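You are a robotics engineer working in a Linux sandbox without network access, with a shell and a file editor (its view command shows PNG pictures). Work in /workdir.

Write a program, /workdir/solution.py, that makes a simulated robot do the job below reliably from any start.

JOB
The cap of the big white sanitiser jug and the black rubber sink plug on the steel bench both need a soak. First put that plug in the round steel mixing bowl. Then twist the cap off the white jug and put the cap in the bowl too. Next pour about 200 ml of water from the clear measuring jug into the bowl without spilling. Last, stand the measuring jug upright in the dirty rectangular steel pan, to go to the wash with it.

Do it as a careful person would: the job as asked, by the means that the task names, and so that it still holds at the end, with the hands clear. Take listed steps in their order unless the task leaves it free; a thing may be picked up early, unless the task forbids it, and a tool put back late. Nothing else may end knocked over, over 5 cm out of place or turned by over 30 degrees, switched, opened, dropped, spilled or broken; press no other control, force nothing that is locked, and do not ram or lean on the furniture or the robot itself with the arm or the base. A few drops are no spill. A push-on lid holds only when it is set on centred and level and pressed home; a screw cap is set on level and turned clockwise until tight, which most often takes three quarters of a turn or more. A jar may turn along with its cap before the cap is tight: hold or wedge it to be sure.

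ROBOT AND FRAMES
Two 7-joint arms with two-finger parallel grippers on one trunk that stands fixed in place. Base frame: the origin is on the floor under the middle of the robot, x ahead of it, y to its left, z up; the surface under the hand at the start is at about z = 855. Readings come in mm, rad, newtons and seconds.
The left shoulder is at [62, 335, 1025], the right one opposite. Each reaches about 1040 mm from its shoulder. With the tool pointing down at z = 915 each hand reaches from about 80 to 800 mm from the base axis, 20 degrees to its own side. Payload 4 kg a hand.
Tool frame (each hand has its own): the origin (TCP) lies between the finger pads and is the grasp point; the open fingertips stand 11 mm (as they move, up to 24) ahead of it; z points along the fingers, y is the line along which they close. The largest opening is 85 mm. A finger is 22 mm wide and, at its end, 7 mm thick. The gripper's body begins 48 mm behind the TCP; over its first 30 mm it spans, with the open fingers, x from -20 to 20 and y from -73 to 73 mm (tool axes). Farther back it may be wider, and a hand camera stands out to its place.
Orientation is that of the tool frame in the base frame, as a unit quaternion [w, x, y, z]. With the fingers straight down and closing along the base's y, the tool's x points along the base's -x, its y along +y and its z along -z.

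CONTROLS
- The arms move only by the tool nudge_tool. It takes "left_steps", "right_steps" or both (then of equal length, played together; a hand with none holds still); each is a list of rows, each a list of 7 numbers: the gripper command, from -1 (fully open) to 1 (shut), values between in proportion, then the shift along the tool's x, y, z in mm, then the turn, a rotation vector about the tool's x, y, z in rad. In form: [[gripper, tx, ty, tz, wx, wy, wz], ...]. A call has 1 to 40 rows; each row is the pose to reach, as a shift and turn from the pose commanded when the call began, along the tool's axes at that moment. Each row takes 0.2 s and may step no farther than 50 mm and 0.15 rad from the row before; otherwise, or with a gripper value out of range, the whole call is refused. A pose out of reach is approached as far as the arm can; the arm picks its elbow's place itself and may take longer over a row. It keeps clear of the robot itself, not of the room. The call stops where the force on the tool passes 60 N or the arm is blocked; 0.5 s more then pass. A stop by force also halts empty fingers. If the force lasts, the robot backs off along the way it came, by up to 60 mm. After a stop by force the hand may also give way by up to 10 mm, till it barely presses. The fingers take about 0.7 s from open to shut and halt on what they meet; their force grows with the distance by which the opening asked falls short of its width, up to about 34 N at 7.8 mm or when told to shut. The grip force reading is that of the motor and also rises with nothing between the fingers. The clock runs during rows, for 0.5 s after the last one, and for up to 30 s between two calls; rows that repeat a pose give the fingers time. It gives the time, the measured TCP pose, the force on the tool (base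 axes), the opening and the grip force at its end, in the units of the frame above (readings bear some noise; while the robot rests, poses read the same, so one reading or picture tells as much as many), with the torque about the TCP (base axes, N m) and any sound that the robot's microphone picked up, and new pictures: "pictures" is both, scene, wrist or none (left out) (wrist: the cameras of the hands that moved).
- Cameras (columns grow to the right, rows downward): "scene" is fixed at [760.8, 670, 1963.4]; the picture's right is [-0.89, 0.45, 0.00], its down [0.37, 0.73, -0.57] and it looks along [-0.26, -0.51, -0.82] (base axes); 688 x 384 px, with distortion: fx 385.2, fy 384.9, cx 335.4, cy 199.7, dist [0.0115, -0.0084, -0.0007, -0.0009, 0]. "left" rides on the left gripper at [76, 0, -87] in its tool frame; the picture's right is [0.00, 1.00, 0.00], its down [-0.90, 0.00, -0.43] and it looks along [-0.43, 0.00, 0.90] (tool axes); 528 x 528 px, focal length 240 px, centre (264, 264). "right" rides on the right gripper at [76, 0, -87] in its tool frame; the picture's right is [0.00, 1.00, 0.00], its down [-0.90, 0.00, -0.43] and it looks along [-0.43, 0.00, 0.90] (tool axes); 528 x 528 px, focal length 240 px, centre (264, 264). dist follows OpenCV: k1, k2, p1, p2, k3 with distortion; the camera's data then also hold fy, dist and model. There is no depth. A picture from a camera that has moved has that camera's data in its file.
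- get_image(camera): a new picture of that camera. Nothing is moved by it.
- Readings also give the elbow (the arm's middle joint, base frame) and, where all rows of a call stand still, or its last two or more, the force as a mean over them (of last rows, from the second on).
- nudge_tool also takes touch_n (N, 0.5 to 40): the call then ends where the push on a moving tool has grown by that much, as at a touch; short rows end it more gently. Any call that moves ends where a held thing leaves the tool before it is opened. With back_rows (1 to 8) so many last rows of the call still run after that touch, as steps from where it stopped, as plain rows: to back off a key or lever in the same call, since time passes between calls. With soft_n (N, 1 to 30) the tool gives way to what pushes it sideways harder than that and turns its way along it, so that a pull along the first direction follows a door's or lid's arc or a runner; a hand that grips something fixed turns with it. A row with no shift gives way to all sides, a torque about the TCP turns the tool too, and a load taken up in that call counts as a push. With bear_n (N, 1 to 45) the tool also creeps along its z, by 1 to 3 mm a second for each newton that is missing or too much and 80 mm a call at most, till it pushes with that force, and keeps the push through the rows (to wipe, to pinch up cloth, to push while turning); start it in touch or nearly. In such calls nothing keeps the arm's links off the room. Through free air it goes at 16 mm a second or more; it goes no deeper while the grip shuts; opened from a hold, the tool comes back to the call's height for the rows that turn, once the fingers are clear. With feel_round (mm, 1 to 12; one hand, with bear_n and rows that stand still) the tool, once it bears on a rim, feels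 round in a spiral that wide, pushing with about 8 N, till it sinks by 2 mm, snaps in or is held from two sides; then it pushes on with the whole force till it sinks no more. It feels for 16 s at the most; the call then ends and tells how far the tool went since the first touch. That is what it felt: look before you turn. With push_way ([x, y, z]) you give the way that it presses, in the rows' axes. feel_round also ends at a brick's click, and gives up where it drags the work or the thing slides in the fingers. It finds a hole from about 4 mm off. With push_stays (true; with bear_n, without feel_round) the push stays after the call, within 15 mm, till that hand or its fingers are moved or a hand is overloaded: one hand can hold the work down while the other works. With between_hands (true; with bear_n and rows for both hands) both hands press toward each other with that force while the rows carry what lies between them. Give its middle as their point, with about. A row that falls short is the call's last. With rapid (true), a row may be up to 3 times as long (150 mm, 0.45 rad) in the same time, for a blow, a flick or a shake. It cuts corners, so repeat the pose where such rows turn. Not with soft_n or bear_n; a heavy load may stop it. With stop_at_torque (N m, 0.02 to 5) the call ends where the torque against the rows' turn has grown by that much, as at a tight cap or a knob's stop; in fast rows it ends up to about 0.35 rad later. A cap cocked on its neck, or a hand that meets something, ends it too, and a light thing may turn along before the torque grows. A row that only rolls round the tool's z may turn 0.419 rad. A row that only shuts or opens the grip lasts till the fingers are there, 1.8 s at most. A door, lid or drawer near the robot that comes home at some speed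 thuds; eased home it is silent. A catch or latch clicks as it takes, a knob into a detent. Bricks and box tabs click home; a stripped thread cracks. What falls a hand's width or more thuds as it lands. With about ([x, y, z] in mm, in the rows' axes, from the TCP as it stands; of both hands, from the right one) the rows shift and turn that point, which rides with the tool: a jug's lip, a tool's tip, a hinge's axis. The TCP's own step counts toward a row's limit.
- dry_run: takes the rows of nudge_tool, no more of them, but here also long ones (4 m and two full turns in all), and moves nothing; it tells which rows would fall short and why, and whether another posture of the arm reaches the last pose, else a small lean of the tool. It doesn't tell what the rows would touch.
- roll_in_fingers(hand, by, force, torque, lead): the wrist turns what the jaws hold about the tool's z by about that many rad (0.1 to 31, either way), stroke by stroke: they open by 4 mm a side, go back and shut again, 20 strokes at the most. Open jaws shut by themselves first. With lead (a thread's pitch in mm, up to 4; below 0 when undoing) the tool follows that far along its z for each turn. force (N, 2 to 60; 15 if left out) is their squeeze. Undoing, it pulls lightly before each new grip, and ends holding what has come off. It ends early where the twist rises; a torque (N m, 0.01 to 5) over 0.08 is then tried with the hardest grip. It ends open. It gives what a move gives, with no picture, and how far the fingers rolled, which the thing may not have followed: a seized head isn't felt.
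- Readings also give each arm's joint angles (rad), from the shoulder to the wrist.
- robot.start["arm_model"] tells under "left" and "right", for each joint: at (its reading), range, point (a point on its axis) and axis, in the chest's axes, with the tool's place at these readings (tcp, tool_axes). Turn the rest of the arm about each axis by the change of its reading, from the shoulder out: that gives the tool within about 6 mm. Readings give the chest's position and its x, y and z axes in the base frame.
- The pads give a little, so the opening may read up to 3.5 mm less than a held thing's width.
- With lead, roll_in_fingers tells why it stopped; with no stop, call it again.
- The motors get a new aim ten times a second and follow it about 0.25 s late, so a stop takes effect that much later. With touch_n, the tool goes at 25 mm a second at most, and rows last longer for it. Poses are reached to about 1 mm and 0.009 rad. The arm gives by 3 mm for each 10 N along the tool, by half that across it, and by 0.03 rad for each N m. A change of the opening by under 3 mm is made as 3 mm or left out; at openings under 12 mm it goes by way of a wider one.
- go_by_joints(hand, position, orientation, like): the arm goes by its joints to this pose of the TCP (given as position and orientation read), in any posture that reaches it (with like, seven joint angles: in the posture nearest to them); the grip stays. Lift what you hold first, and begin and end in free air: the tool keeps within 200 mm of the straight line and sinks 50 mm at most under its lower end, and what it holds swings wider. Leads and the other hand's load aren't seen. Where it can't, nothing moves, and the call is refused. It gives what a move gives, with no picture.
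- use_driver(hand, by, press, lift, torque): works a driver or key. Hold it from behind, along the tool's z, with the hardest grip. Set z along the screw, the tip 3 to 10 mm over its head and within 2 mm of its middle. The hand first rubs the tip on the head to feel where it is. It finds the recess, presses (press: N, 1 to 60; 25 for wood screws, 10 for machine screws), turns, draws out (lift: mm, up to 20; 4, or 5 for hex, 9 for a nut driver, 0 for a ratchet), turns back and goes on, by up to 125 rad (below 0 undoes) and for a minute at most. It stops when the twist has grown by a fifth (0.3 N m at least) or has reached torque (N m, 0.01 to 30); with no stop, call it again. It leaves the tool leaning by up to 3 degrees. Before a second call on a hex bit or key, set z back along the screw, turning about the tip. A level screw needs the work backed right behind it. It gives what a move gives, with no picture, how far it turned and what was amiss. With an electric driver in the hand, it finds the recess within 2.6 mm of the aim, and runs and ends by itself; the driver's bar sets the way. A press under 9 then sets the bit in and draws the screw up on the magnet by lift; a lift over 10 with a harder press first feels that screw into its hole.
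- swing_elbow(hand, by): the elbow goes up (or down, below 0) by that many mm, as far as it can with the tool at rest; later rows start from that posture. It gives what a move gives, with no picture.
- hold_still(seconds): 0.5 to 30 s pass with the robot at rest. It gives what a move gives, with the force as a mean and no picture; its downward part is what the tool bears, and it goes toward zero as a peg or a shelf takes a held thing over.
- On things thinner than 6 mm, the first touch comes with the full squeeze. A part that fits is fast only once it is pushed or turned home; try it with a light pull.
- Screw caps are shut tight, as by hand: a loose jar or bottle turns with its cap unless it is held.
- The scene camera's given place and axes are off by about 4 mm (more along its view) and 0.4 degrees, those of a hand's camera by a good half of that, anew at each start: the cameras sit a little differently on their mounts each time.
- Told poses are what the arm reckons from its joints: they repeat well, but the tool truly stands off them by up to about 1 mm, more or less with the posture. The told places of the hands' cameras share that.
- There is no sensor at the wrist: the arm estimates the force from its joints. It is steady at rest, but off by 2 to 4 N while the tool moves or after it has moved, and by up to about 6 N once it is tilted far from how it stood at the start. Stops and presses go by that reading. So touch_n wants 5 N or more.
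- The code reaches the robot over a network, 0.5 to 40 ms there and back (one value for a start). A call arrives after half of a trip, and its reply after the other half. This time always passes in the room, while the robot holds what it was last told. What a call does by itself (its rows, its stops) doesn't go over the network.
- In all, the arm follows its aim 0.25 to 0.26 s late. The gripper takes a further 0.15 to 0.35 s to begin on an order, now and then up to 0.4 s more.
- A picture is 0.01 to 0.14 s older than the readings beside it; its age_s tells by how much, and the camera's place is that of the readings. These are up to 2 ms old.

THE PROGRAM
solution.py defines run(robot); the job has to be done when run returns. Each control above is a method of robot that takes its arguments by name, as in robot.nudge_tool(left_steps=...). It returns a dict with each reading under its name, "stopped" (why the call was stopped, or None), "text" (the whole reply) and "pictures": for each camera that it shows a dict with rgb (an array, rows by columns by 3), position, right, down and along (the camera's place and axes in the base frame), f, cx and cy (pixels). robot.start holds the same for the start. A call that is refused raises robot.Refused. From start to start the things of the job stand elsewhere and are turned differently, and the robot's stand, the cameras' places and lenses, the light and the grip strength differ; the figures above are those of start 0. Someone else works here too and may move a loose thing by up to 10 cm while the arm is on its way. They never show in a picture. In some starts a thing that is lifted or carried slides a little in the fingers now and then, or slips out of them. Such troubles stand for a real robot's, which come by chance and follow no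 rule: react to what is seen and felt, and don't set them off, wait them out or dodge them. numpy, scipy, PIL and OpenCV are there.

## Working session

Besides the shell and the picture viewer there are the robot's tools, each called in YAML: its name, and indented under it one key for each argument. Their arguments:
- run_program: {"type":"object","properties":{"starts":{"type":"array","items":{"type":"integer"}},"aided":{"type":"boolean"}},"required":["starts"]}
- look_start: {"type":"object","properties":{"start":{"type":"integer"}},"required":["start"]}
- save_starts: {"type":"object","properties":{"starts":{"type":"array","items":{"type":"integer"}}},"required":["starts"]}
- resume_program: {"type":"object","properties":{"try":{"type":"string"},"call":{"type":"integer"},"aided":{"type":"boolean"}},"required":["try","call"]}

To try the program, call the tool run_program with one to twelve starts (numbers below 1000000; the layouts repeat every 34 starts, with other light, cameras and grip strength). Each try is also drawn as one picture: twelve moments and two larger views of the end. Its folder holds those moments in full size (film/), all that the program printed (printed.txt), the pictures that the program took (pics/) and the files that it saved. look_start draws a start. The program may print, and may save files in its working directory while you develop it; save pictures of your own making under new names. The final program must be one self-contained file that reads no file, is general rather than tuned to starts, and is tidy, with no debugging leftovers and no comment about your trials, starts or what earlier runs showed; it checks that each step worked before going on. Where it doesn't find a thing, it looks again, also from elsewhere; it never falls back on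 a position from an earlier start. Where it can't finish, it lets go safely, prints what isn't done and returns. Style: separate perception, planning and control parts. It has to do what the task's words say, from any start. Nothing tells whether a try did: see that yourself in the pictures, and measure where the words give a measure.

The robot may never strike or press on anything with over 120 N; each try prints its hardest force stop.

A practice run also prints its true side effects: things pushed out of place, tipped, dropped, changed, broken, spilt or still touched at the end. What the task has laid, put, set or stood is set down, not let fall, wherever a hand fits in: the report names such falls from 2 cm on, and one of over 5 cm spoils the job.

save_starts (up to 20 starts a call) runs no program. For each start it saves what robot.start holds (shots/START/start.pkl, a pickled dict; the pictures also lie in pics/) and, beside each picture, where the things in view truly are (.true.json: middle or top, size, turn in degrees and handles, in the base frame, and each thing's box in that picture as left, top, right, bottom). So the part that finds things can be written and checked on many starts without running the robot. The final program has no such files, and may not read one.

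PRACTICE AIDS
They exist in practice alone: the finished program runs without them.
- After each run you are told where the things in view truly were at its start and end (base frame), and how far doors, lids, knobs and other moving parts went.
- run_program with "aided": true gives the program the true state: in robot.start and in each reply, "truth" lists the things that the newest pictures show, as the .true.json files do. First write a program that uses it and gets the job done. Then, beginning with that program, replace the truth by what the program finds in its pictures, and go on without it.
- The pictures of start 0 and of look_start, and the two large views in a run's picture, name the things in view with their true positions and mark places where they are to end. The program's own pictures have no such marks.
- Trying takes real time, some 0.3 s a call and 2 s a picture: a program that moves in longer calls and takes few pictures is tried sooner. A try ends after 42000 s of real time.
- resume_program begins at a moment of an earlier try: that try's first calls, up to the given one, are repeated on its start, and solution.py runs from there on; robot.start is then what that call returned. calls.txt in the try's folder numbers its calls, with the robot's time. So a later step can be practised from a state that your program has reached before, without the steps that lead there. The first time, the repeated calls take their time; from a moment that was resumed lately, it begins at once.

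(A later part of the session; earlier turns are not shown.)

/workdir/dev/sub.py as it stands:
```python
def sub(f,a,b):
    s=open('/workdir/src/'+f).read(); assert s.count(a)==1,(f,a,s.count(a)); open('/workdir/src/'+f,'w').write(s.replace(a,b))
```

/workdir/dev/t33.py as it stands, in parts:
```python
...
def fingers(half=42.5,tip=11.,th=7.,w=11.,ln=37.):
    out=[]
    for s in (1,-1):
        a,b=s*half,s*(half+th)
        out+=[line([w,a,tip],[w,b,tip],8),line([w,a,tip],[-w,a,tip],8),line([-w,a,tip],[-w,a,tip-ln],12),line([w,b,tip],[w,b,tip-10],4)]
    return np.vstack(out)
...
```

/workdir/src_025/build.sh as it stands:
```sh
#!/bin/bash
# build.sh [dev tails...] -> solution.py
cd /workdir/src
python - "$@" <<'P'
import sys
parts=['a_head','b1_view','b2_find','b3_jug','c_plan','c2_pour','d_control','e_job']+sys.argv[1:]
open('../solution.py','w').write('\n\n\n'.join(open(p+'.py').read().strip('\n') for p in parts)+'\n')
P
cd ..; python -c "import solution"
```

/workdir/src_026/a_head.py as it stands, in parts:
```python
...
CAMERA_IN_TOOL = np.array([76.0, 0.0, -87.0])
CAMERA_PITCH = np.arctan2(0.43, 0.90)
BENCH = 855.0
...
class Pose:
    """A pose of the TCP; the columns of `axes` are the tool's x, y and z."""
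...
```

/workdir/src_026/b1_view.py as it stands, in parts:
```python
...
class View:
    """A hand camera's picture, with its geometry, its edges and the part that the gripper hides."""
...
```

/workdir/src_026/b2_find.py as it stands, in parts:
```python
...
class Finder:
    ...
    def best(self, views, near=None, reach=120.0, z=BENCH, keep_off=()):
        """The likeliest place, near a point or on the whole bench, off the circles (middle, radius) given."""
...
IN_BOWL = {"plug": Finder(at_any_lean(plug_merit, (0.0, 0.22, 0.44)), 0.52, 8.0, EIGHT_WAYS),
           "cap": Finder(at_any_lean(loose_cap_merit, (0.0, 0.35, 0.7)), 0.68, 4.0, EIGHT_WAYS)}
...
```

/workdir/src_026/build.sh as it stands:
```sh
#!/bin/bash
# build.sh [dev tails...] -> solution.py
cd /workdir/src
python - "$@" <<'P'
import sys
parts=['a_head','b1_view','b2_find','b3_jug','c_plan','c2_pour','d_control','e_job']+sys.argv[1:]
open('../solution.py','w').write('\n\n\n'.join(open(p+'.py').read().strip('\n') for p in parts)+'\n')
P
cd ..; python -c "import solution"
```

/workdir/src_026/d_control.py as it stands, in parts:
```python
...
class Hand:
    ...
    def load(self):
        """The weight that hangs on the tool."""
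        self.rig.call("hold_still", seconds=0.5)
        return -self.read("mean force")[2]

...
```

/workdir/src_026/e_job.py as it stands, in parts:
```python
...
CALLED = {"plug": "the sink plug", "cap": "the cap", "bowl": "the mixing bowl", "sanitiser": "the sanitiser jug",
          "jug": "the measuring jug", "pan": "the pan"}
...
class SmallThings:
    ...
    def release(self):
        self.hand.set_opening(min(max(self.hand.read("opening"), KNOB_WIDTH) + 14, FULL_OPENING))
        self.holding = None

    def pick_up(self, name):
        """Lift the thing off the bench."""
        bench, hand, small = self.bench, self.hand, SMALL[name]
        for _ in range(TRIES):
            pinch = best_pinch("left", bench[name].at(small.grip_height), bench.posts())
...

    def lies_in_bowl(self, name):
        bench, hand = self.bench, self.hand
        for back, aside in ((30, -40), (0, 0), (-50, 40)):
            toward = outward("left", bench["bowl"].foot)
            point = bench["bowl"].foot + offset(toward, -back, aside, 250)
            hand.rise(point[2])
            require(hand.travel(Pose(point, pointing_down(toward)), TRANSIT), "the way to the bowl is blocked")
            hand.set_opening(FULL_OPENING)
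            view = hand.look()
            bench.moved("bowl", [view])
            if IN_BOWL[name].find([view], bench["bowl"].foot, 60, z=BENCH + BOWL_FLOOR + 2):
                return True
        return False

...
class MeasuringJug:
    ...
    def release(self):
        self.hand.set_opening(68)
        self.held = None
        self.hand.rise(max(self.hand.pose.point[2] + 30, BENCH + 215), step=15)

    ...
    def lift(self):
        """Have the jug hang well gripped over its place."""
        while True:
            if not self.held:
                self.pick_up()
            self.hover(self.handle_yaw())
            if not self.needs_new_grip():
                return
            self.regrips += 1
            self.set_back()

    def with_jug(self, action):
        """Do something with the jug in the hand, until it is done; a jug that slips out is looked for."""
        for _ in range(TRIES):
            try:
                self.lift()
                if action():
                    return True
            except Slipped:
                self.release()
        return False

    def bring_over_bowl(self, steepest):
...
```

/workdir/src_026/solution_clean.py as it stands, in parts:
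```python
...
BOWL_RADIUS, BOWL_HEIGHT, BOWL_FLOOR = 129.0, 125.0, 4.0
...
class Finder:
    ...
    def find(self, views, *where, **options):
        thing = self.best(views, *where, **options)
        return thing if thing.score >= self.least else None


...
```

View /workdir/view/m1.png

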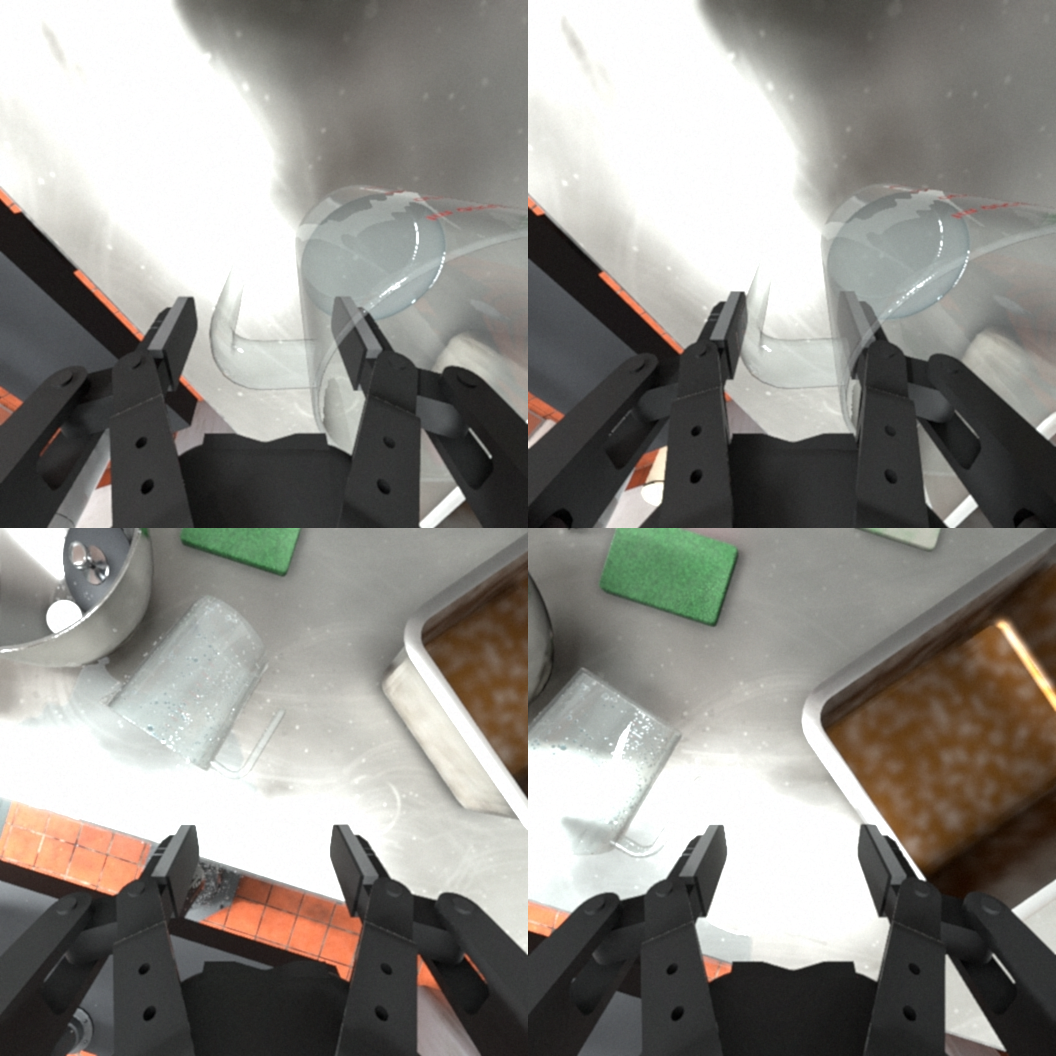

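```bash
cd /workdir; cat > dev/ends.py <<'E'
import sys,glob,os
from PIL import Image, ImageDraw
runs=sorted(glob.glob(f'runs/{sys.argv[1]}_start*'),key=lambda r:int(r.split('start')[1]))
W,H=400,300
im=Image.new('RGB',(W*4,H*((len(runs)+3)//4)))
for i,r in enumerate(runs):
    f=sorted(glob.glob(r+'/film/*.png'))[-1]; a=Image.open(f); w,h=a.size
    a=a.crop((int(w*.12),int(h*.10),int(w*.64),int(h*.80))).resize((W,H),Image.LANCZOS); ImageDraw.Draw(a).text((4,4),r[5:],fill='yellow')
    im.paste(a,(W*(i%4),H*(i//4)))
im.save('view/m1.png')
im=Image.new('RGB',(330*4,330*((len(runs)+3)//4)))
for i,r in enumerate(runs):
    a=Image.open(sorted(glob.glob(r+'/pics/*right.png'))[-1]).crop((100,30,430,360)); ImageDraw.Draw(a).text((4,4),r[5:],fill='yellow')
    im.paste(a,(330*(i%4),330*(i//4)))
im.save('view/m2.png')
for r in runs:
    print(r[5:], ''.join(os.path.basename(f).split('_')[1][0].upper() for f in sorted(glob.glob(r+'/pics/*.png')) if 'scene' not in f))
E
python dev/ends.py 026
```

```text
026_start33 LRLLRRLLRRLLLLLLLLLLLLLLRRRRRRRRRRRRRRRRRRRRLRRRRRRR
026_start37 LRLLRRLLRRLLLLLLLLLLLLLLRRRRRRRRRRRLRRRRRRR
026_start39 LRLLRRLLRRLLLLLLLLLLLLLLRRRRRRRRRRRRRRRRRRRLRRRRRRRRRRRRLRRRRRRR
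026_start40 LRLLRRLLRRLLLLLLLLLLLLLLRRRRRRRRRRRRRRRRRRR
026_start45 LRLLRRLLRRLLLLLLLLLLLLLLRRRRRRRRRRRLRRRRRRR
026_start50 LRLLRRLLRRLLLLLLLLLLLLLLLLLLLLLLLLLRRRRRRRRRRRLRRRRRRR
026_start51 LRLLRRLLRRLLLLLLLLLLLLLLRRRRRRRRRRRLRRRRRRR
026_start52 LRLLRRLLRRLLLLLLLLLLLLLLRRRRRRRRRRRLRRRRRRR
026_start55 LRLLRRLLRRLLLLLLLLLLLLLLRRRRRRRRRRRLRRRRRRRRRRRRRRRR
026_start56 LRLLRRLLRRLLLLLLLLLLLLLLLLLLLRRRRRRRRRRRLRRRRRRR
026_start57 LRLLRRLLRRLLLLLLLLLLLLLLRRRRRRRRRRRLRRRRRRR
026_start60 LRLLRRLLRRLLLLLLLLLLLLLLRRRRRRRRRRRLRRRRRRR
```

View /workdir/view/m1.png

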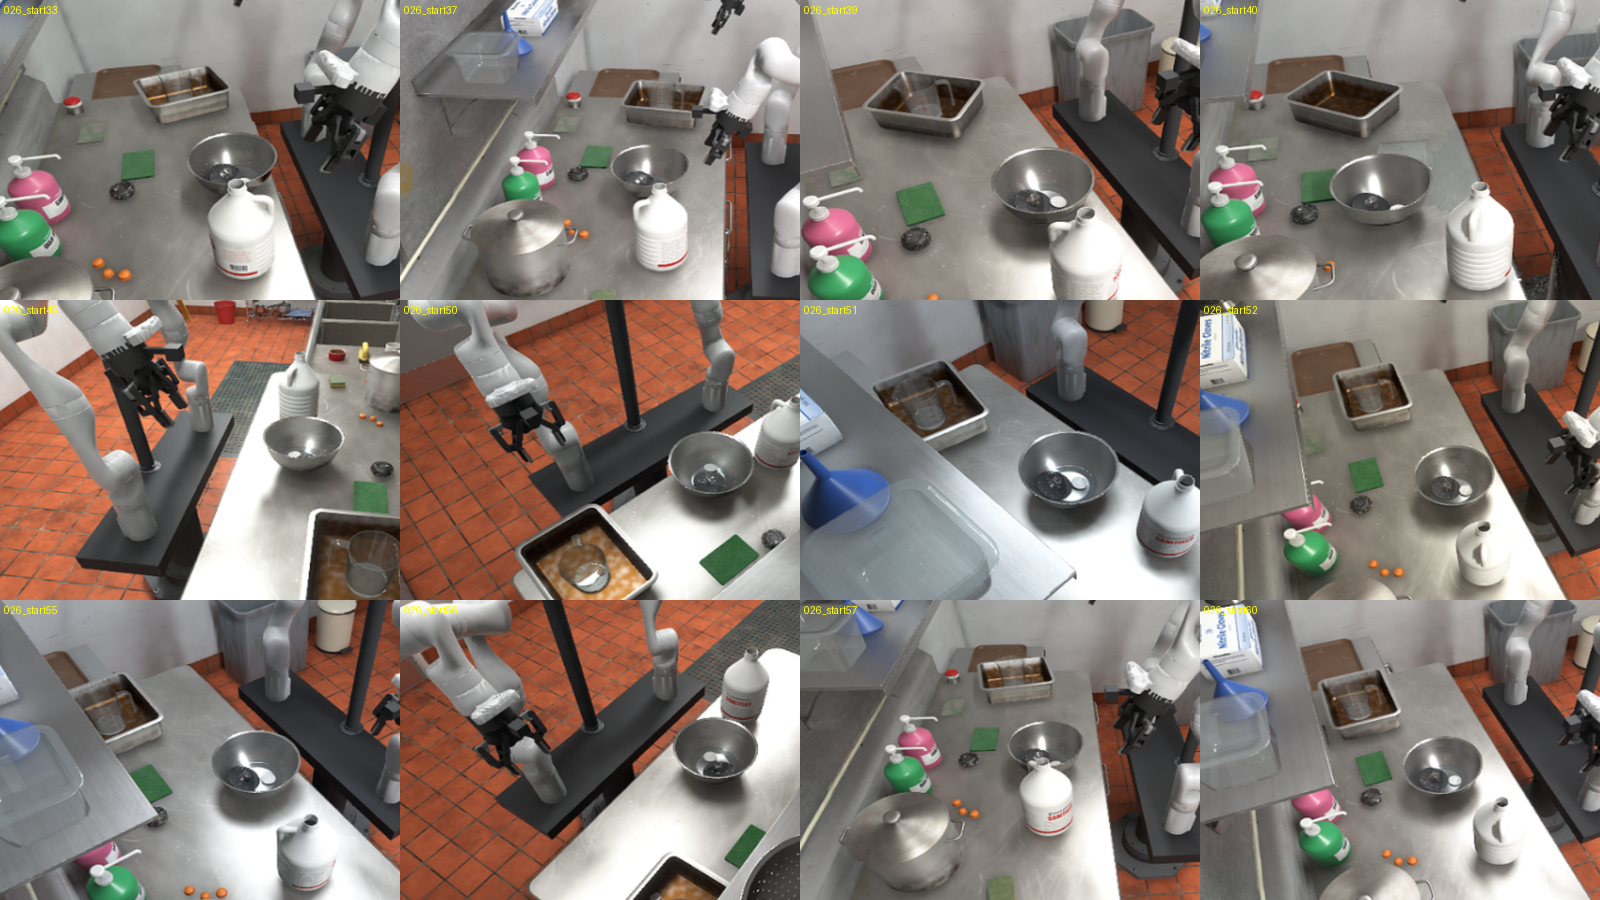

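View /workdir/view/m2.png

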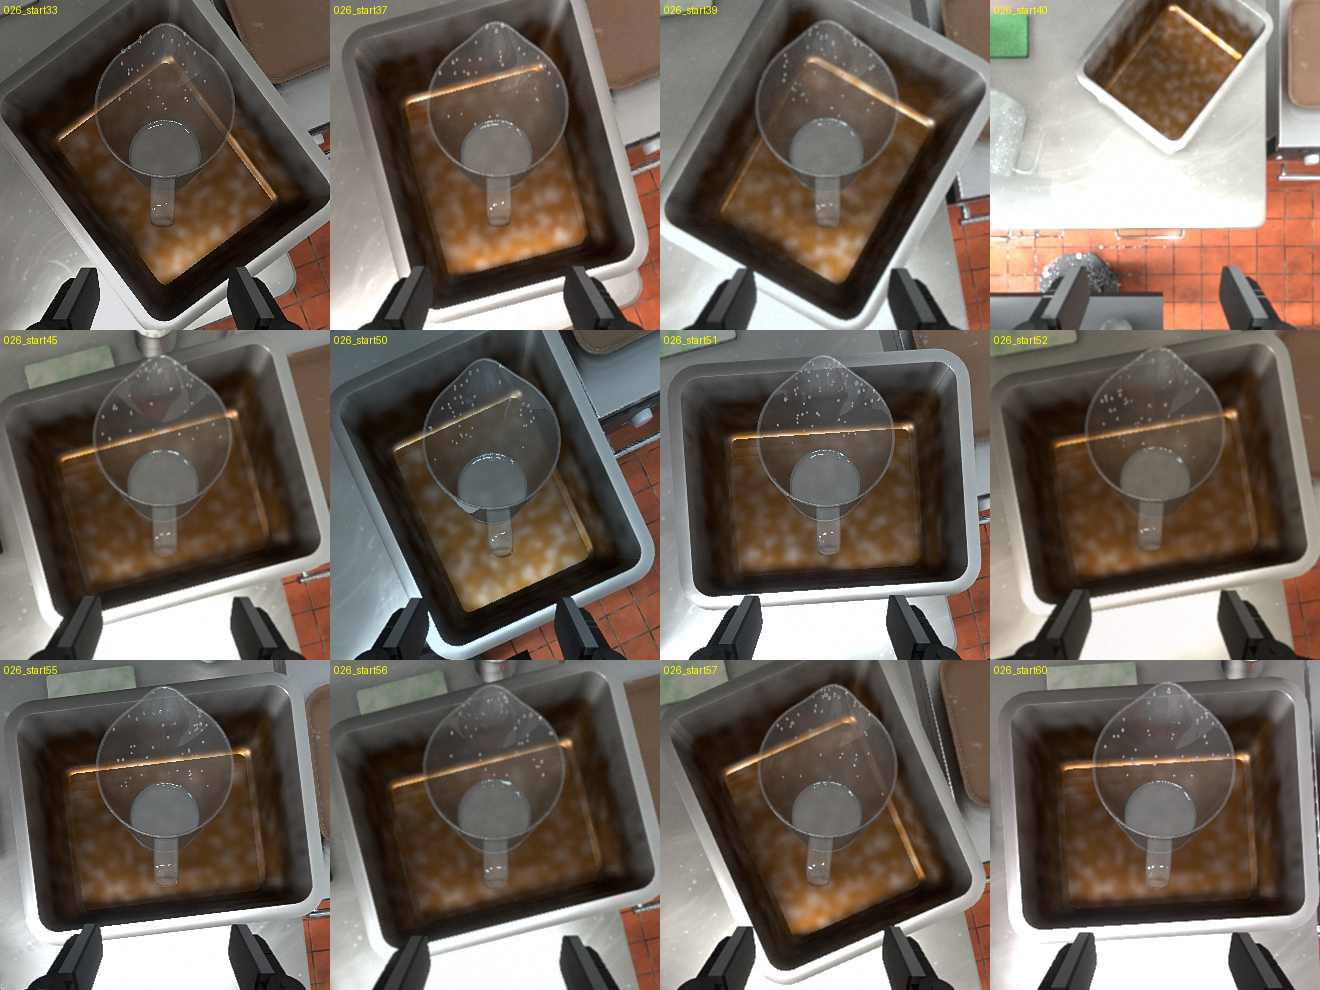

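```bash
cd /workdir; cat > dev/strip.py <<'E'
import sys,glob,os
from PIL import Image, ImageDraw
# strip.py run:side:from:to ...
rows=[]
for a in sys.argv[1:]:
    r,side,i,j=a.split(':'); rows+= [(r,f) for f in sorted(glob.glob(f'runs/{r}/pics/*_{side}.png'))[int(i):int(j)]]
S=200; C=8
im=Image.new('RGB',(S*C,S*((len(rows)+C-1)//C)))
for k,(r,f) in enumerate(rows):
    a=Image.open(f).crop((64,60,464,460)).resize((S,S),Image.LANCZOS); ImageDraw.Draw(a).text((3,3),r[9:]+' '+os.path.basename(f)[:3],fill='yellow'); im.paste(a,(S*(k%C),S*(k//C)))
im.save('view/m1.png')
E
python dev/strip.py 026_start50:left:5:29 026_start56:left:5:21
```

```text
(no output)
```

View /workdir/view/m1.png

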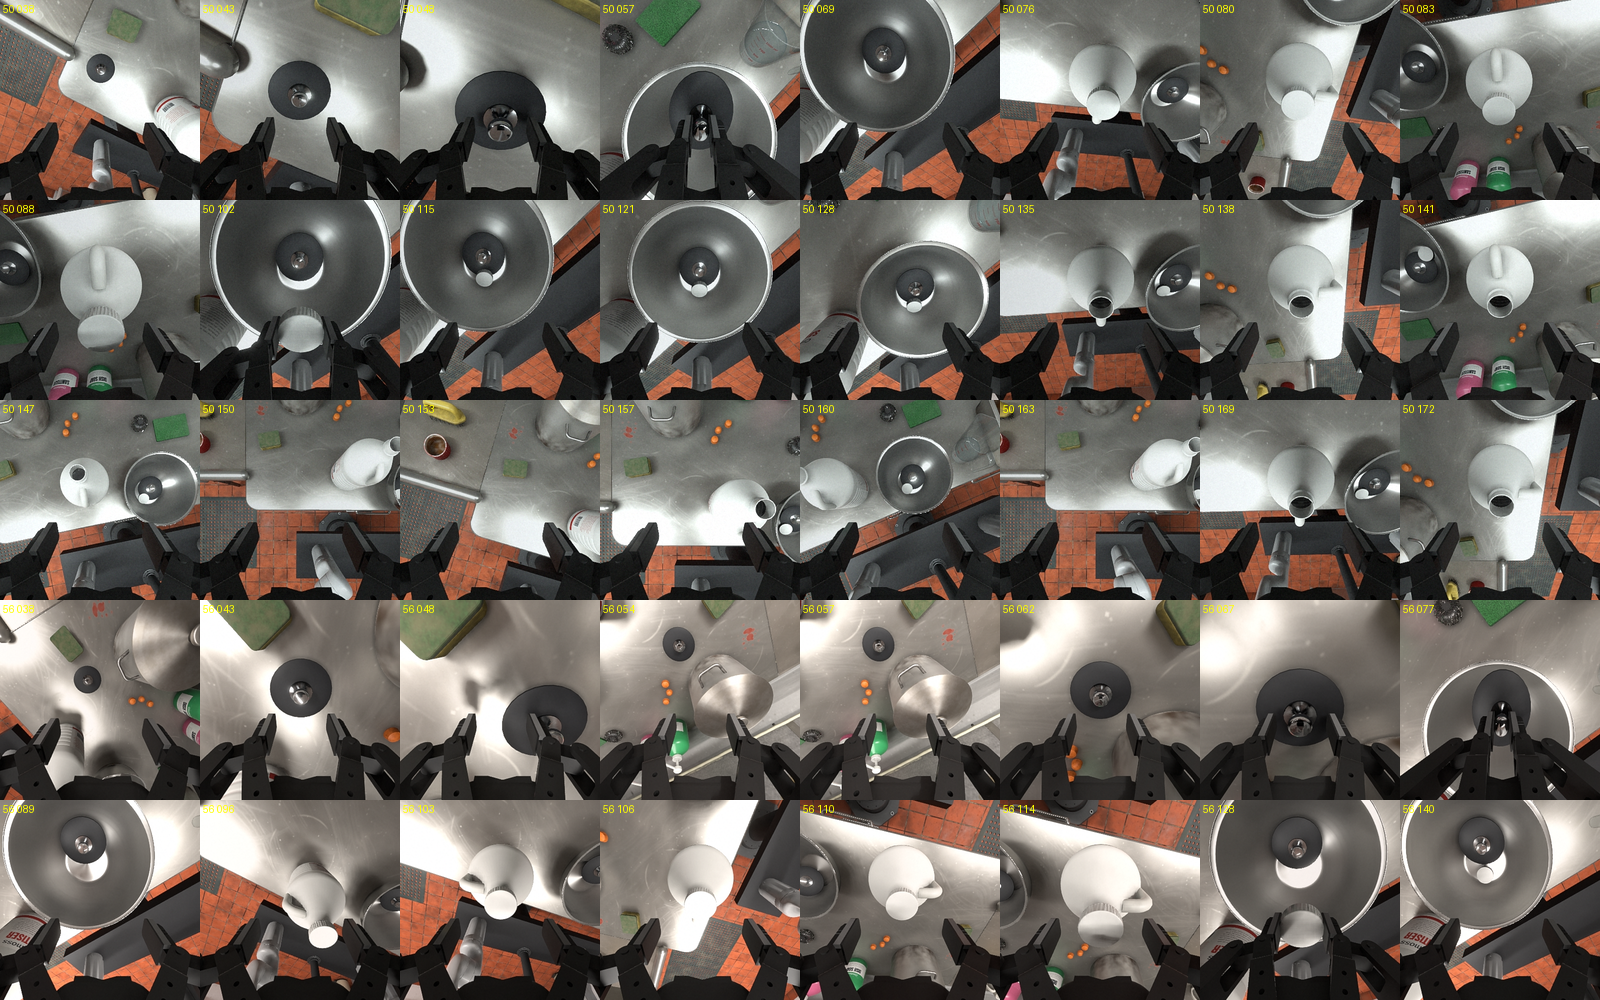

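```bash
cd /workdir; cat >> dev/ds.py <<'E'
def pview(f, opening=85.):
    "View from a run's pics/*.png + json (unaided runs)"
    import json; from PIL import Image
    d=json.load(open(f[:-4]+'.json')); d['rgb']=np.array(Image.open(f).convert('RGB')); d['position']=np.array(d['position'])
    r,dn,al=(np.array(d[k]) for k in ('right','down','along')); c,s=np.cos(CAMERA_PITCH),np.sin(CAMERA_PITCH)
    ax=np.column_stack([-c*dn-s*al, r, -s*dn+c*al]); return View(d,Pose(d['position']-ax@CAMERA_IN_TOOL,ax),opening)
E
python - <<'P'
import sys; sys.path.insert(0,'dev')
from ds import *
for n in ('069','115','121','128'):
    v=pview(f'runs/026_start50/pics/{n}_left.png')
    for z in (6,16):
        t=IN_BOWL['cap'].best([v],np.array([404,-29,855.]),60,z=BENCH+z); print(n,z,t.foot.round(0),round(t.score,2),end=' | ')
    print()
P
```

```text
069 6 [427. -40. 861.] 0.36 | 069 16 [426. -41. 871.] 0.35 | 
115 6 [380.  -1. 861.] 0.71 | 115 16 [378.  -0. 871.] 0.65 | 
121 6 [380.  -2. 861.] 0.66 | 121 16 [383.  -4. 871.] 0.65 | 
128 6 [379.  -2. 861.] 0.68 | 128 16 [383.  -5. 871.] 0.66 | 
```

```bash
cd /workdir; python - <<'P'
import sys; sys.path.insert(0,'dev')
from sub import sub
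sub('e_job.py','''    def lies_in_bowl(self, name):
        bench, hand = self.bench, self.hand
''','''    def lies_in_bowl(self, name, let_go_there):
        """Whether the thing is seen in the bowl; a fainter match will do where it was let go there."""
        bench, hand, finder = self.bench, self.hand, IN_BOWL[name]
''')
sub('e_job.py','''            if IN_BOWL[name].find([view], bench["bowl"].foot, 60, z=BENCH + BOWL_FLOOR + 2):
                return True
''','''            thing = finder.best([view], bench["bowl"].foot, 60, z=BENCH + BOWL_FLOOR + 2)
            if thing.score > finder.least * (0.88 if let_go_there else 1):
                return True
''')
sub('e_job.py','''            self.holding = None
            if self.lies_in_bowl(name):
                return
''','''            self.holding = None
            if not let_go_in_bowl:
                print(f"Looking for {CALLED[name]}, which slipped out of the hand.")
            if self.lies_in_bowl(name, let_go_in_bowl):
                return
''')
sub('e_job.py','''            except Slipped:
                self.release()
''','''            except Slipped:
                print("Looking for the measuring jug, which slipped out of the hand.")
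                self.release()
''')
sub('e_job.py','''            self.regrips += 1
''','''            print("Gripping the measuring jug anew, as it has slid in the fingers.")
            self.regrips += 1
''')
P
src/build.sh; awk 'length>120' solution.py; rm -rf src_027; cp -r src src_027; cp solution.py src_027/solution_clean.py; sed -n '/def pick_up(self, name)/,/def centre_on_neck/p' solution.py
```

```text
    def pick_up(self, name):
        """Lift the thing off the bench."""
        bench, hand, small = self.bench, self.hand, SMALL[name]
        for _ in range(TRIES):
            pinch = best_pinch("left", bench[name].at(small.grip_height), bench.posts())
            require(hand.travel(pinch.at_height(TRANSIT), TRANSIT), f"{CALLED[name]} is out of reach")
            view = hand.look()
            if any([15 < bench.moved(other, [view]) < np.inf for other in (name, "sanitiser")]):
                continue
            require(hand.move(pinch.shifted(70 * UP)), f"the way to {CALLED[name]} is blocked")
            hand.set_opening(small.width + 36)
            if not bench.stays(name, hand, 15):
                continue
            pinch = Pose(bench[name].at(small.grip_height), pinch.axes)
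            hand.move(pinch.shifted(40 * UP))
            if hand.lower_to_touch(pinch, 8) < 6 and not 7 < bench.moved(name, [hand.look()]) < np.inf:
                self.free_spot = bench[name].foot
                if self.take(name) and hand.rise(pinch.point[2] + 60) and self.holds(name):
                    return
                self.let_go()
                hand.set_opening(small.width + 36)
            hand.rise(pinch.point[2] + 70)
        raise Failure(f"{CALLED[name]} could not be picked up")

    def set_in_bowl(self, name):
        """Carry the held thing to the bowl and set it down there; False where it slips out on the way."""
        bench, hand, small = self.bench, self.hand, SMALL[name]
        for _ in range(TRIES):
            arrived = hand.travel(small.pose_in(bench["bowl"]).at_height(BENCH + 215), TRANSIT, step=30)
            if not self.holds(name):
                return False
            require(arrived, "the way to the bowl is blocked")
            if not bench.stays("bowl", hand, 15):
                continue
            spot = small.pose_in(bench["bowl"])
            hand.move(spot.at_height(BENCH + 200))
            if hand.lower_to_touch(spot, 6) < 22:
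                self.release()
                return True
            hand.rise(BENCH + 215)
        raise Failure(f"{CALLED[name]} could not be set down in the bowl")

    def lies_in_bowl(self, name, let_go_there):
        """Whether the thing is seen in the bowl; a fainter match will do where it was let go there."""
        bench, hand, finder = self.bench, self.hand, IN_BOWL[name]
        for back, aside in ((30, -40), (0, 0), (-50, 40)):
            toward = outward("left", bench["bowl"].foot)
            point = bench["bowl"].foot + offset(toward, -back, aside, 250)
            hand.rise(point[2])
            require(hand.travel(Pose(point, pointing_down(toward)), TRANSIT), "the way to the bowl is blocked")
            hand.set_opening(FULL_OPENING)
            view = hand.look()
            bench.moved("bowl", [view])
            thing = finder.best([view], bench["bowl"].foot, 60, z=BENCH + BOWL_FLOOR + 2)
            if thing.score > finder.least * (0.88 if let_go_there else 1):
                return True
        return False

    def deliver(self, name):
        """See the held thing into the bowl, and fetch it again where it has slipped out elsewhere."""
        for _ in range(TRIES):
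            let_go_in_bowl = self.set_in_bowl(name)
            self.holding = None
            if not let_go_in_bowl:
                print(f"Looking for {CALLED[name]}, which slipped out of the hand.")
            if self.lies_in_bowl(name, let_go_in_bowl):
                return
            if name == "cap" and self.centre_on_neck()[1]:
                self.take_cap_off()
            elif not self.bench.search([name], [self.hand]):
                self.pick_up(name)
            else:
                return require(let_go_in_bowl, f"{CALLED[name]} slipped out and could not be found")
        raise Failure(f"{CALLED[name]} did not stay in the hand")

    def centre_on_neck(self):
```

run_program:
  starts: [61,62,63,64,65,66,68,69,70,72,74,75]

```text
start 61: the program ran to its end; ended at 357 s after 206 calls; force stops 0; side effects: none; picture: runs/027_start61/film.png
truly, at the start (base frame, mm): sink plug middle [444.0, 467.0, 871.0], turned 161.0 degrees; steel mixing bowl middle [487.0, -30.0, 917.0], turned 86.0 degrees; white sanitiser jug middle [485.0, 229.0, 1001.0], turned 149.0 degrees; lid middle [486.0, 231.0, 1143.0], turned 149.0 degrees; measuring jug middle [412.0, -296.0, 927.0], turned 81.0 degrees; gastro pan top [650.0, -510.0, 859.0], turned -90.0 degrees
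truly, at the end (base frame, mm): sink plug middle [508.0, -48.0, 889.0], turned 98.0 degrees; steel mixing bowl middle [487.0, -30.0, 917.0], turned 86.0 degrees; white sanitiser jug middle [485.0, 229.0, 1001.0], turned 149.0 degrees; lid middle [462.0, -4.0, 871.0], turned -67.0 degrees; measuring jug middle [654.0, -510.0, 931.0], turned 164.0 degrees; gastro pan top [650.0, -510.0, 859.0], turned -90.0 degrees
truly, parts that move: utensil drawer slides from 0 (shut) to 400 (open) mm: 0 at the start, 0 to 0 on the way, 0 at the end; towel drawer slides from 0 (shut) to 400 (open) mm: 0 at the start, 0 to 0 on the way, 0 at the end; cutlery drawer slides from 0 (shut) to 400 (open) mm: 0 at the start, 0 to 0 on the way, 0 at the end; dish soap pump slides from 0 (shut) to 20 (open) mm: -0 at the start, -0 to -0 on the way, -0 at the end
The jug held about 345 ml, and about 127 ml are left in it.
Gripping the measuring jug anew, as it has slid in the fingers.
Done.

start 62: the program ran to its end; ended at 318 s after 176 calls; force stops 0; side effects: none; picture: runs/027_start62/film.png
truly, at the start (base frame, mm): sink plug middle [543.0, 461.0, 871.0], turned -155.0 degrees; steel mixing bowl middle [530.0, 98.0, 917.0], turned -90.0 degrees; white sanitiser jug middle [349.0, 411.0, 1001.0], turned 147.0 degrees; lid middle [350.0, 413.0, 1143.0], turned 147.0 degrees; measuring jug middle [456.0, -152.0, 927.0], turned -124.0 degrees; gastro pan top [530.0, -484.0, 859.0], turned -49.0 degrees
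truly, at the end (base frame, mm): sink plug middle [563.0, 86.0, 893.0], turned 169.0 degrees; steel mixing bowl middle [530.0, 98.0, 917.0], turned -90.0 degrees; white sanitiser jug middle [349.0, 411.0, 1001.0], turned 147.0 degrees; lid middle [501.0, 115.0, 867.0], turned -91.0 degrees; measuring jug middle [533.0, -488.0, 931.0], turned 163.0 degrees
truly, parts that move: dish soap pump slides from 0 (shut) to 20 (open) mm: -0 at the start, -0 to -0 on the way, -0 at the end; utensil drawer slides from 0 (shut) to 400 (open) mm: 0 at the start, 0 to 0 on the way, 0 at the end; cutlery drawer slides from 0 (shut) to 400 (open) mm: 0 at the start, 0 to 0 on the way, 0 at the end
The jug held about 293 ml, and about 98 ml are left in it.
Done.

start 63: the program ran to its end; ended at 326 s after 176 calls; force stops 0; side effects: none; picture: runs/027_start63/film.png
truly, at the start (base frame, mm): sink plug middle [454.0, 666.0, 871.0], turned -30.0 degrees; steel mixing bowl middle [412.0, 151.0, 917.0], turned -77.0 degrees; white sanitiser jug middle [457.0, 460.0, 1001.0], turned 35.0 degrees; lid middle [458.0, 458.0, 1143.0], turned 35.0 degrees; measuring jug middle [467.0, -203.0, 927.0], turned -73.0 degrees; gastro pan top [710.0, -339.0, 859.0], turned -90.0 degrees; steam pan middle [710.0, -339.0, 905.0], turned -90.0 degrees
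truly, at the end (base frame, mm): sink plug middle [446.0, 137.0, 894.0], turned -100.0 degrees; steel mixing bowl middle [412.0, 151.0, 917.0], turned -77.0 degrees; white sanitiser jug middle [457.0, 460.0, 1001.0], turned 35.0 degrees; lid middle [384.0, 170.0, 867.0], turned 162.0 degrees; measuring jug middle [716.0, -340.0, 931.0], turned 176.0 degrees; gastro pan top [710.0, -339.0, 859.0], turned -90.0 degrees
truly, parts that move: utensil drawer slides from 0 (shut) to 400 (open) mm: 0 at the start, 0 to 0 on the way, 0 at the end; towel drawer slides from 0 (shut) to 400 (open) mm: 0 at the start, 0 to 0 on the way, 0 at the end; cutlery drawer slides from 0 (shut) to 400 (open) mm: 0 at the start, 0 to 0 on the way, 0 at the end; sanitiser pump slides from 0 (shut) to 20 (open) mm: -0 at the start, -0 to -0 on the way, -0 at the end; dish soap pump slides from 0 (shut) to 20 (open) mm: -0 at the start, -0 to -0 on the way, -0 at the end; dial turns from 0 (shut) to 355 (open) degrees: 0 at the start, 0 to 0 on the way, 0 at the end
The jug held about 256 ml, and about 48 ml are left in it.
Done.

start 64: the program ran to its end; ended at 313 s after 176 calls; force stops 0; side effects: none; picture: runs/027_start64/film.png
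truly, at the start (base frame, mm): sink plug middle [431.0, 539.0, 871.0], turned -149.0 degrees; steel mixing bowl middle [472.0, 37.0, 917.0], turned -171.0 degrees; white sanitiser jug middle [432.0, 317.0, 1001.0], turned -49.0 degrees; lid middle [430.0, 316.0, 1143.0], turned -49.0 degrees; measuring jug middle [391.0, -279.0, 927.0], turned -9.0 degrees; gastro pan top [658.0, -408.0, 859.0], turned 87.0 degrees
truly, at the end (base frame, mm): sink plug middle [502.0, 17.0, 893.0], turned 147.0 degrees; steel mixing bowl middle [472.0, 37.0, 917.0], turned -171.0 degrees; white sanitiser jug middle [432.0, 317.0, 1001.0], turned -49.0 degrees; lid middle [444.0, 58.0, 867.0], turned 86.0 degrees; measuring jug middle [661.0, -408.0, 931.0], turned 170.0 degrees; gastro pan top [658.0, -408.0, 859.0], turned 87.0 degrees
truly, parts that move: utensil drawer slides from 0 (shut) to 400 (open) mm: 0 at the start, 0 to 0 on the way, 0 at the end; towel drawer slides from 0 (shut) to 400 (open) mm: 0 at the start, 0 to 0 on the way, 0 at the end; cutlery drawer slides from 0 (shut) to 400 (open) mm: 0 at the start, 0 to 0 on the way, 0 at the end; dish soap pump slides from 0 (shut) to 20 (open) mm: -0 at the start, -0 to -0 on the way, -0 at the end; sanitiser pump slides from 0 (shut) to 20 (open) mm: -0 at the start, -0 to -0 on the way, -0 at the end
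The jug held about 284 ml, and about 61 ml are left in it.
Done.

start 65: the program ran to its end; ended at 270 s after 175 calls; force stops 0; side effects: measuring jug tipped; spilled 285 ml or g; measuring jug was dropped, not set down; something was spilt; picture: runs/027_start65/film.png
truly, at the start (base frame, mm): sink plug middle [404.0, 571.0, 871.0], turned -93.0 degrees; steel mixing bowl middle [512.0, 137.0, 917.0], turned -109.0 degrees; white sanitiser jug middle [497.0, 408.0, 1001.0], turned -10.0 degrees; lid middle [497.0, 406.0, 1143.0], turned -10.0 degrees; measuring jug middle [374.0, -177.0, 927.0], turned 99.0 degrees; gastro pan top [648.0, -426.0, 859.0], turned -3.0 degrees; steam pan middle [648.0, -426.0, 905.0], turned -3.0 degrees
truly, at the end (base frame, mm): sink plug middle [546.0, 124.0, 894.0], turned 169.0 degrees; steel mixing bowl middle [512.0, 137.0, 917.0], turned -109.0 degrees; white sanitiser jug middle [497.0, 408.0, 1001.0], turned -10.0 degrees; lid middle [484.0, 153.0, 867.0], turned 130.0 degrees; measuring jug middle [263.0, -264.0, 57.0], turned -9.0 degrees; gastro pan top [648.0, -426.0, 859.0], turned -3.0 degrees
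truly, parts that move: dish soap pump slides from 0 (shut) to 20 (open) mm: -0 at the start, -0 to -0 on the way, -0 at the end; utensil drawer slides from 0 (shut) to 400 (open) mm: 0 at the start, 0 to 0 on the way, 0 at the end; towel drawer slides from 0 (shut) to 400 (open) mm: 0 at the start, 0 to 0 on the way, 0 at the end; cutlery drawer slides from 0 (shut) to 400 (open) mm: 0 at the start, 0 to 0 on the way, 0 at the end
Looking for the measuring jug, which slipped out of the hand.
Stopped: the measuring jug could not be found. Not done: pour the water; stand the measuring jug in the pan.

start 66: the program ran to its end; ended at 312 s after 174 calls; force stops 0; side effects: none; picture: runs/027_start66/film.png
truly, at the start (base frame, mm): sink plug middle [478.0, 618.0, 871.0], turned 92.0 degrees; steel mixing bowl middle [500.0, 17.0, 917.0], turned -98.0 degrees; white sanitiser jug middle [498.0, 302.0, 1001.0], turned 93.0 degrees; lid middle [500.0, 302.0, 1143.0], turned 93.0 degrees; measuring jug middle [424.0, -303.0, 927.0], turned 18.0 degrees; gastro pan top [691.0, -460.0, 859.0], turned -90.0 degrees
truly, at the end (base frame, mm): sink plug middle [526.0, 0.0, 891.0], turned 20.0 degrees; steel mixing bowl middle [500.0, 17.0, 917.0], turned -98.0 degrees; white sanitiser jug middle [498.0, 302.0, 1001.0], turned 93.0 degrees; lid middle [472.0, 32.0, 871.0], turned -129.0 degrees; measuring jug middle [691.0, -461.0, 931.0], turned 171.0 degrees; gastro pan top [691.0, -460.0, 859.0], turned -90.0 degrees
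truly, parts that move: utensil drawer slides from 0 (shut) to 400 (open) mm: 0 at the start, 0 to 0 on the way, 0 at the end; towel drawer slides from 0 (shut) to 400 (open) mm: 0 at the start, 0 to 0 on the way, 0 at the end; cutlery drawer slides from 0 (shut) to 400 (open) mm: 0 at the start, 0 to 0 on the way, 0 at the end; dish soap pump slides from 0 (shut) to 20 (open) mm: -0 at the start, -0 to -0 on the way, -0 at the end; dial turns from 0 (shut) to 355 (open) degrees: 0 at the start, 0 to 0 on the way, 0 at the end
The jug held about 326 ml, and about 121 ml are left in it.
Done.

start 68: the program ran to its end; ended at 313 s after 175 calls; force stops 0; side effects: none; picture: runs/027_start68/film.png
truly, at the start (base frame, mm): sink plug middle [519.0, 473.0, 871.0], turned -116.0 degrees; steel mixing bowl middle [494.0, -20.0, 917.0], turned -44.0 degrees; white sanitiser jug middle [439.0, 284.0, 1001.0], turned -161.0 degrees; lid middle [438.0, 286.0, 1143.0], turned -161.0 degrees; measuring jug middle [408.0, -387.0, 927.0], turned 120.0 degrees; gastro pan top [698.0, -525.0, 859.0], turned -82.0 degrees
truly, at the end (base frame, mm): sink plug middle [525.0, -43.0, 895.0], turned -169.0 degrees; steel mixing bowl middle [494.0, -20.0, 917.0], turned -44.0 degrees; white sanitiser jug middle [438.0, 281.0, 1001.0], turned -156.0 degrees; lid middle [469.0, 2.0, 867.0], turned -25.0 degrees; measuring jug middle [701.0, -526.0, 931.0], turned 166.0 degrees; gastro pan top [698.0, -525.0, 859.0], turned -82.0 degrees
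truly, parts that move: utensil drawer slides from 0 (shut) to 400 (open) mm: 0 at the start, 0 to 0 on the way, 0 at the end; sanitiser pump slides from 0 (shut) to 20 (open) mm: -0 at the start, -0 to -0 on the way, -0 at the end; cutlery drawer slides from 0 (shut) to 400 (open) mm: 0 at the start, 0 to 0 on the way, 0 at the end; towel drawer slides from 0 (shut) to 400 (open) mm: 0 at the start, 0 to 0 on the way, 0 at the end; dish soap pump slides from 0 (shut) to 20 (open) mm: -0 at the start, -0 to -0 on the way, -0 at the end; dial turns from 0 (shut) to 355 (open) degrees: 0 at the start, 0 to 0 on the way, 0 at the end
The jug held about 306 ml, and about 106 ml are left in it.
Done.

start 69: the program ran to its end; ended at 406 s after 254 calls; force stops 0; side effects: none; picture: runs/027_start69/film.png
truly, at the start (base frame, mm): sink plug middle [395.0, 519.0, 871.0], turned -123.0 degrees; steel mixing bowl middle [580.0, 83.0, 917.0], turned -90.0 degrees; white sanitiser jug middle [418.0, 331.0, 1001.0], turned -7.0 degrees; lid middle [418.0, 329.0, 1143.0], turned -7.0 degrees; measuring jug middle [500.0, -178.0, 927.0], turned -32.0 degrees; gastro pan top [583.0, -490.0, 859.0], turned -170.0 degrees
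truly, at the end (base frame, mm): sink plug middle [594.0, 76.0, 883.0], turned 171.0 degrees; steel mixing bowl middle [580.0, 83.0, 917.0], turned -90.0 degrees; white sanitiser jug middle [418.0, 327.0, 1001.0], turned -1.0 degrees; lid middle [547.0, 102.0, 873.0], turned 135.0 degrees; measuring jug middle [586.0, -492.0, 931.0], turned 162.0 degrees; gastro pan top [583.0, -490.0, 859.0], turned -170.0 degrees
truly, parts that move: sanitiser pump slides from 0 (shut) to 20 (open) mm: -0 at the start, -0 to -0 on the way, -0 at the end; dish soap pump slides from 0 (shut) to 20 (open) mm: -0 at the start, -0 to -0 on the way, -0 at the end; utensil drawer slides from 0 (shut) to 400 (open) mm: 0 at the start, 0 to 0 on the way, 0 at the end; towel drawer slides from 0 (shut) to 400 (open) mm: 0 at the start, 0 to 0 on the way, 0 at the end; cutlery drawer slides from 0 (shut) to 400 (open) mm: 0 at the start, 0 to 0 on the way, 0 at the end; dial turns from 0 (shut) to 355 (open) degrees: 0 at the start, 0 to 0 on the way, 0 at the end
Gripping the measuring jug anew, as it has slid in the fingers.
Looking for the measuring jug, which slipped out of the hand.
The jug held about 339 ml, and about 132 ml are left in it.
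Done.

start 70: the program ran to its end; ended at 362 s after 207 calls; force stops 0; side effects: none; picture: runs/027_start70/film.png
truly, at the start (base frame, mm): sink plug middle [458.0, 565.0, 871.0], turned 68.0 degrees; steel mixing bowl middle [467.0, -30.0, 917.0], turned -90.0 degrees; white sanitiser jug middle [366.0, 353.0, 1001.0], turned 165.0 degrees; lid middle [367.0, 355.0, 1143.0], turned 165.0 degrees; measuring jug middle [347.0, -265.0, 927.0], turned -90.0 degrees; gastro pan top [575.0, -522.0, 859.0], turned -86.0 degrees
truly, at the end (base frame, mm): sink plug middle [500.0, -54.0, 896.0], turned 6.0 degrees; steel mixing bowl middle [467.0, -30.0, 917.0], turned -90.0 degrees; white sanitiser jug middle [366.0, 353.0, 1001.0], turned 165.0 degrees; lid middle [448.0, -14.0, 867.0], turned -90.0 degrees; measuring jug middle [577.0, -524.0, 931.0], turned 162.0 degrees; gastro pan top [575.0, -522.0, 859.0], turned -86.0 degrees
truly, parts that move: utensil drawer slides from 0 (shut) to 400 (open) mm: 0 at the start, 0 to 0 on the way, 0 at the end; sanitiser pump slides from 0 (shut) to 20 (open) mm: -0 at the start, -0 to -0 on the way, -0 at the end; towel drawer slides from 0 (shut) to 400 (open) mm: 0 at the start, 0 to 0 on the way, 0 at the end; cutlery drawer slides from 0 (shut) to 400 (open) mm: 0 at the start, 0 to 0 on the way, 0 at the end; dish soap pump slides from 0 (shut) to 20 (open) mm: -0 at the start, -0 to -0 on the way, -0 at the end
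The jug held about 299 ml, and about 96 ml are left in it.
Gripping the measuring jug anew, as it has slid in the fingers.
Done.

start 72: the program ran to its end; ended at 335 s after 188 calls; force stops 0; side effects: none; picture: runs/027_start72/film.png
truly, at the start (base frame, mm): sink plug middle [497.0, 699.0, 871.0], turned -95.0 degrees; steel mixing bowl middle [476.0, 44.0, 917.0], turned 138.0 degrees; white sanitiser jug middle [595.0, 528.0, 1001.0], turned -2.0 degrees; lid middle [595.0, 526.0, 1143.0], turned -2.0 degrees; measuring jug middle [452.0, -265.0, 927.0], turned -96.0 degrees; gastro pan top [710.0, -339.0, 859.0], turned -90.0 degrees; steam pan middle [710.0, -339.0, 905.0], turned -90.0 degrees
truly, at the end (base frame, mm): sink plug middle [508.0, 23.0, 895.0], turned -171.0 degrees; steel mixing bowl middle [476.0, 44.0, 917.0], turned 138.0 degrees; white sanitiser jug middle [594.0, 529.0, 1001.0], turned -1.0 degrees; lid middle [450.0, 65.0, 867.0], turned 101.0 degrees; measuring jug middle [714.0, -338.0, 931.0], turned 177.0 degrees; gastro pan top [710.0, -339.0, 859.0], turned -90.0 degrees
truly, parts that move: utensil drawer slides from 0 (shut) to 400 (open) mm: 0 at the start, 0 to 0 on the way, 0 at the end; sanitiser pump slides from 0 (shut) to 20 (open) mm: -0 at the start, -0 to -0 on the way, -0 at the end; towel drawer slides from 0 (shut) to 400 (open) mm: 0 at the start, 0 to 0 on the way, 0 at the end; cutlery drawer slides from 0 (shut) to 400 (open) mm: 0 at the start, 0 to 0 on the way, 0 at the end; dish soap pump slides from 0 (shut) to 20 (open) mm: -0 at the start, -0 to -0 on the way, -0 at the end; dial turns from 0 (shut) to 355 (open) degrees: 0 at the start, 0 to 0 on the way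, 0 at the end
The jug held about 272 ml, and about 95 ml are left in it.
Done.

start 74: the program ran to its end; ended at 309 s after 175 calls; force stops 0; side effects: none; picture: runs/027_start74/film.png
truly, at the start (base frame, mm): sink plug middle [400.0, 550.0, 871.0], turned 178.0 degrees; steel mixing bowl middle [630.0, 87.0, 917.0], turned -90.0 degrees; white sanitiser jug middle [438.0, 363.0, 1001.0], turned -27.0 degrees; lid middle [437.0, 361.0, 1143.0], turned -27.0 degrees; measuring jug middle [575.0, -161.0, 927.0], turned 152.0 degrees; gastro pan top [697.0, -478.0, 859.0], turned 142.0 degrees; steam pan middle [697.0, -478.0, 905.0], turned 142.0 degrees
truly, at the end (base frame, mm): sink plug middle [666.0, 74.0, 894.0], turned 106.0 degrees; steel mixing bowl middle [630.0, 87.0, 917.0], turned -90.0 degrees; white sanitiser jug middle [438.0, 363.0, 1001.0], turned -27.0 degrees; lid middle [600.0, 95.0, 867.0], turned 114.0 degrees; measuring jug middle [701.0, -478.0, 931.0], turned 171.0 degrees
truly, parts that move: dish soap pump slides from 0 (shut) to 20 (open) mm: -0 at the start, -0 to -0 on the way, -0 at the end; sanitiser pump slides from 0 (shut) to 20 (open) mm: -0 at the start, -0 to -0 on the way, -0 at the end; utensil drawer slides from 0 (shut) to 400 (open) mm: 0 at the start, 0 to 0 on the way, 0 at the end; towel drawer slides from 0 (shut) to 400 (open) mm: 0 at the start, 0 to 0 on the way, 0 at the end; dial turns from 0 (shut) to 355 (open) degrees: 0 at the start, 0 to 0 on the way, 0 at the end
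The jug held about 300 ml, and about 94 ml are left in it.
Done.

start 75: the program ran to its end; ended at 307 s after 174 calls; force stops 0; side effects: none; picture: runs/027_start75/film.png
truly, at the start (base frame, mm): sink plug middle [398.0, 472.0, 871.0], turned -24.0 degrees; steel mixing bowl middle [580.0, -97.0, 917.0], turned -90.0 degrees; white sanitiser jug middle [503.0, 130.0, 1001.0], turned -82.0 degrees; lid middle [501.0, 130.0, 1143.0], turned -82.0 degrees; measuring jug middle [397.0, -395.0, 927.0], turned 30.0 degrees; gastro pan top [710.0, -577.0, 859.0], turned -90.0 degrees
truly, at the end (base frame, mm): sink plug middle [611.0, -119.0, 895.0], turned -87.0 degrees; steel mixing bowl middle [580.0, -97.0, 917.0], turned -90.0 degrees; white sanitiser jug middle [503.0, 130.0, 1001.0], turned -82.0 degrees; measuring jug middle [714.0, -580.0, 931.0], turned 161.0 degrees; gastro pan top [710.0, -577.0, 859.0], turned -90.0 degrees
truly, parts that move: utensil drawer slides from 0 (shut) to 400 (open) mm: 0 at the start, 0 to 0 on the way, 0 at the end; dish soap pump slides from 0 (shut) to 20 (open) mm: -0 at the start, -0 to -0 on the way, -0 at the end; cutlery drawer slides from 0 (shut) to 400 (open) mm: 0 at the start, 0 to 0 on the way, 0 at the end; towel drawer slides from 0 (shut) to 400 (open) mm: 0 at the start, 0 to 0 on the way, 0 at the end; sanitiser pump slides from 0 (shut) to 20 (open) mm: -0 at the start, -0 to -0 on the way, -0 at the end; dial turns from 0 (shut) to 355 (open) degrees: 0 at the start, 0 to 0 on the way, 0 at the end
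The jug held about 298 ml, and about 98 ml are left in it.
Done.
```

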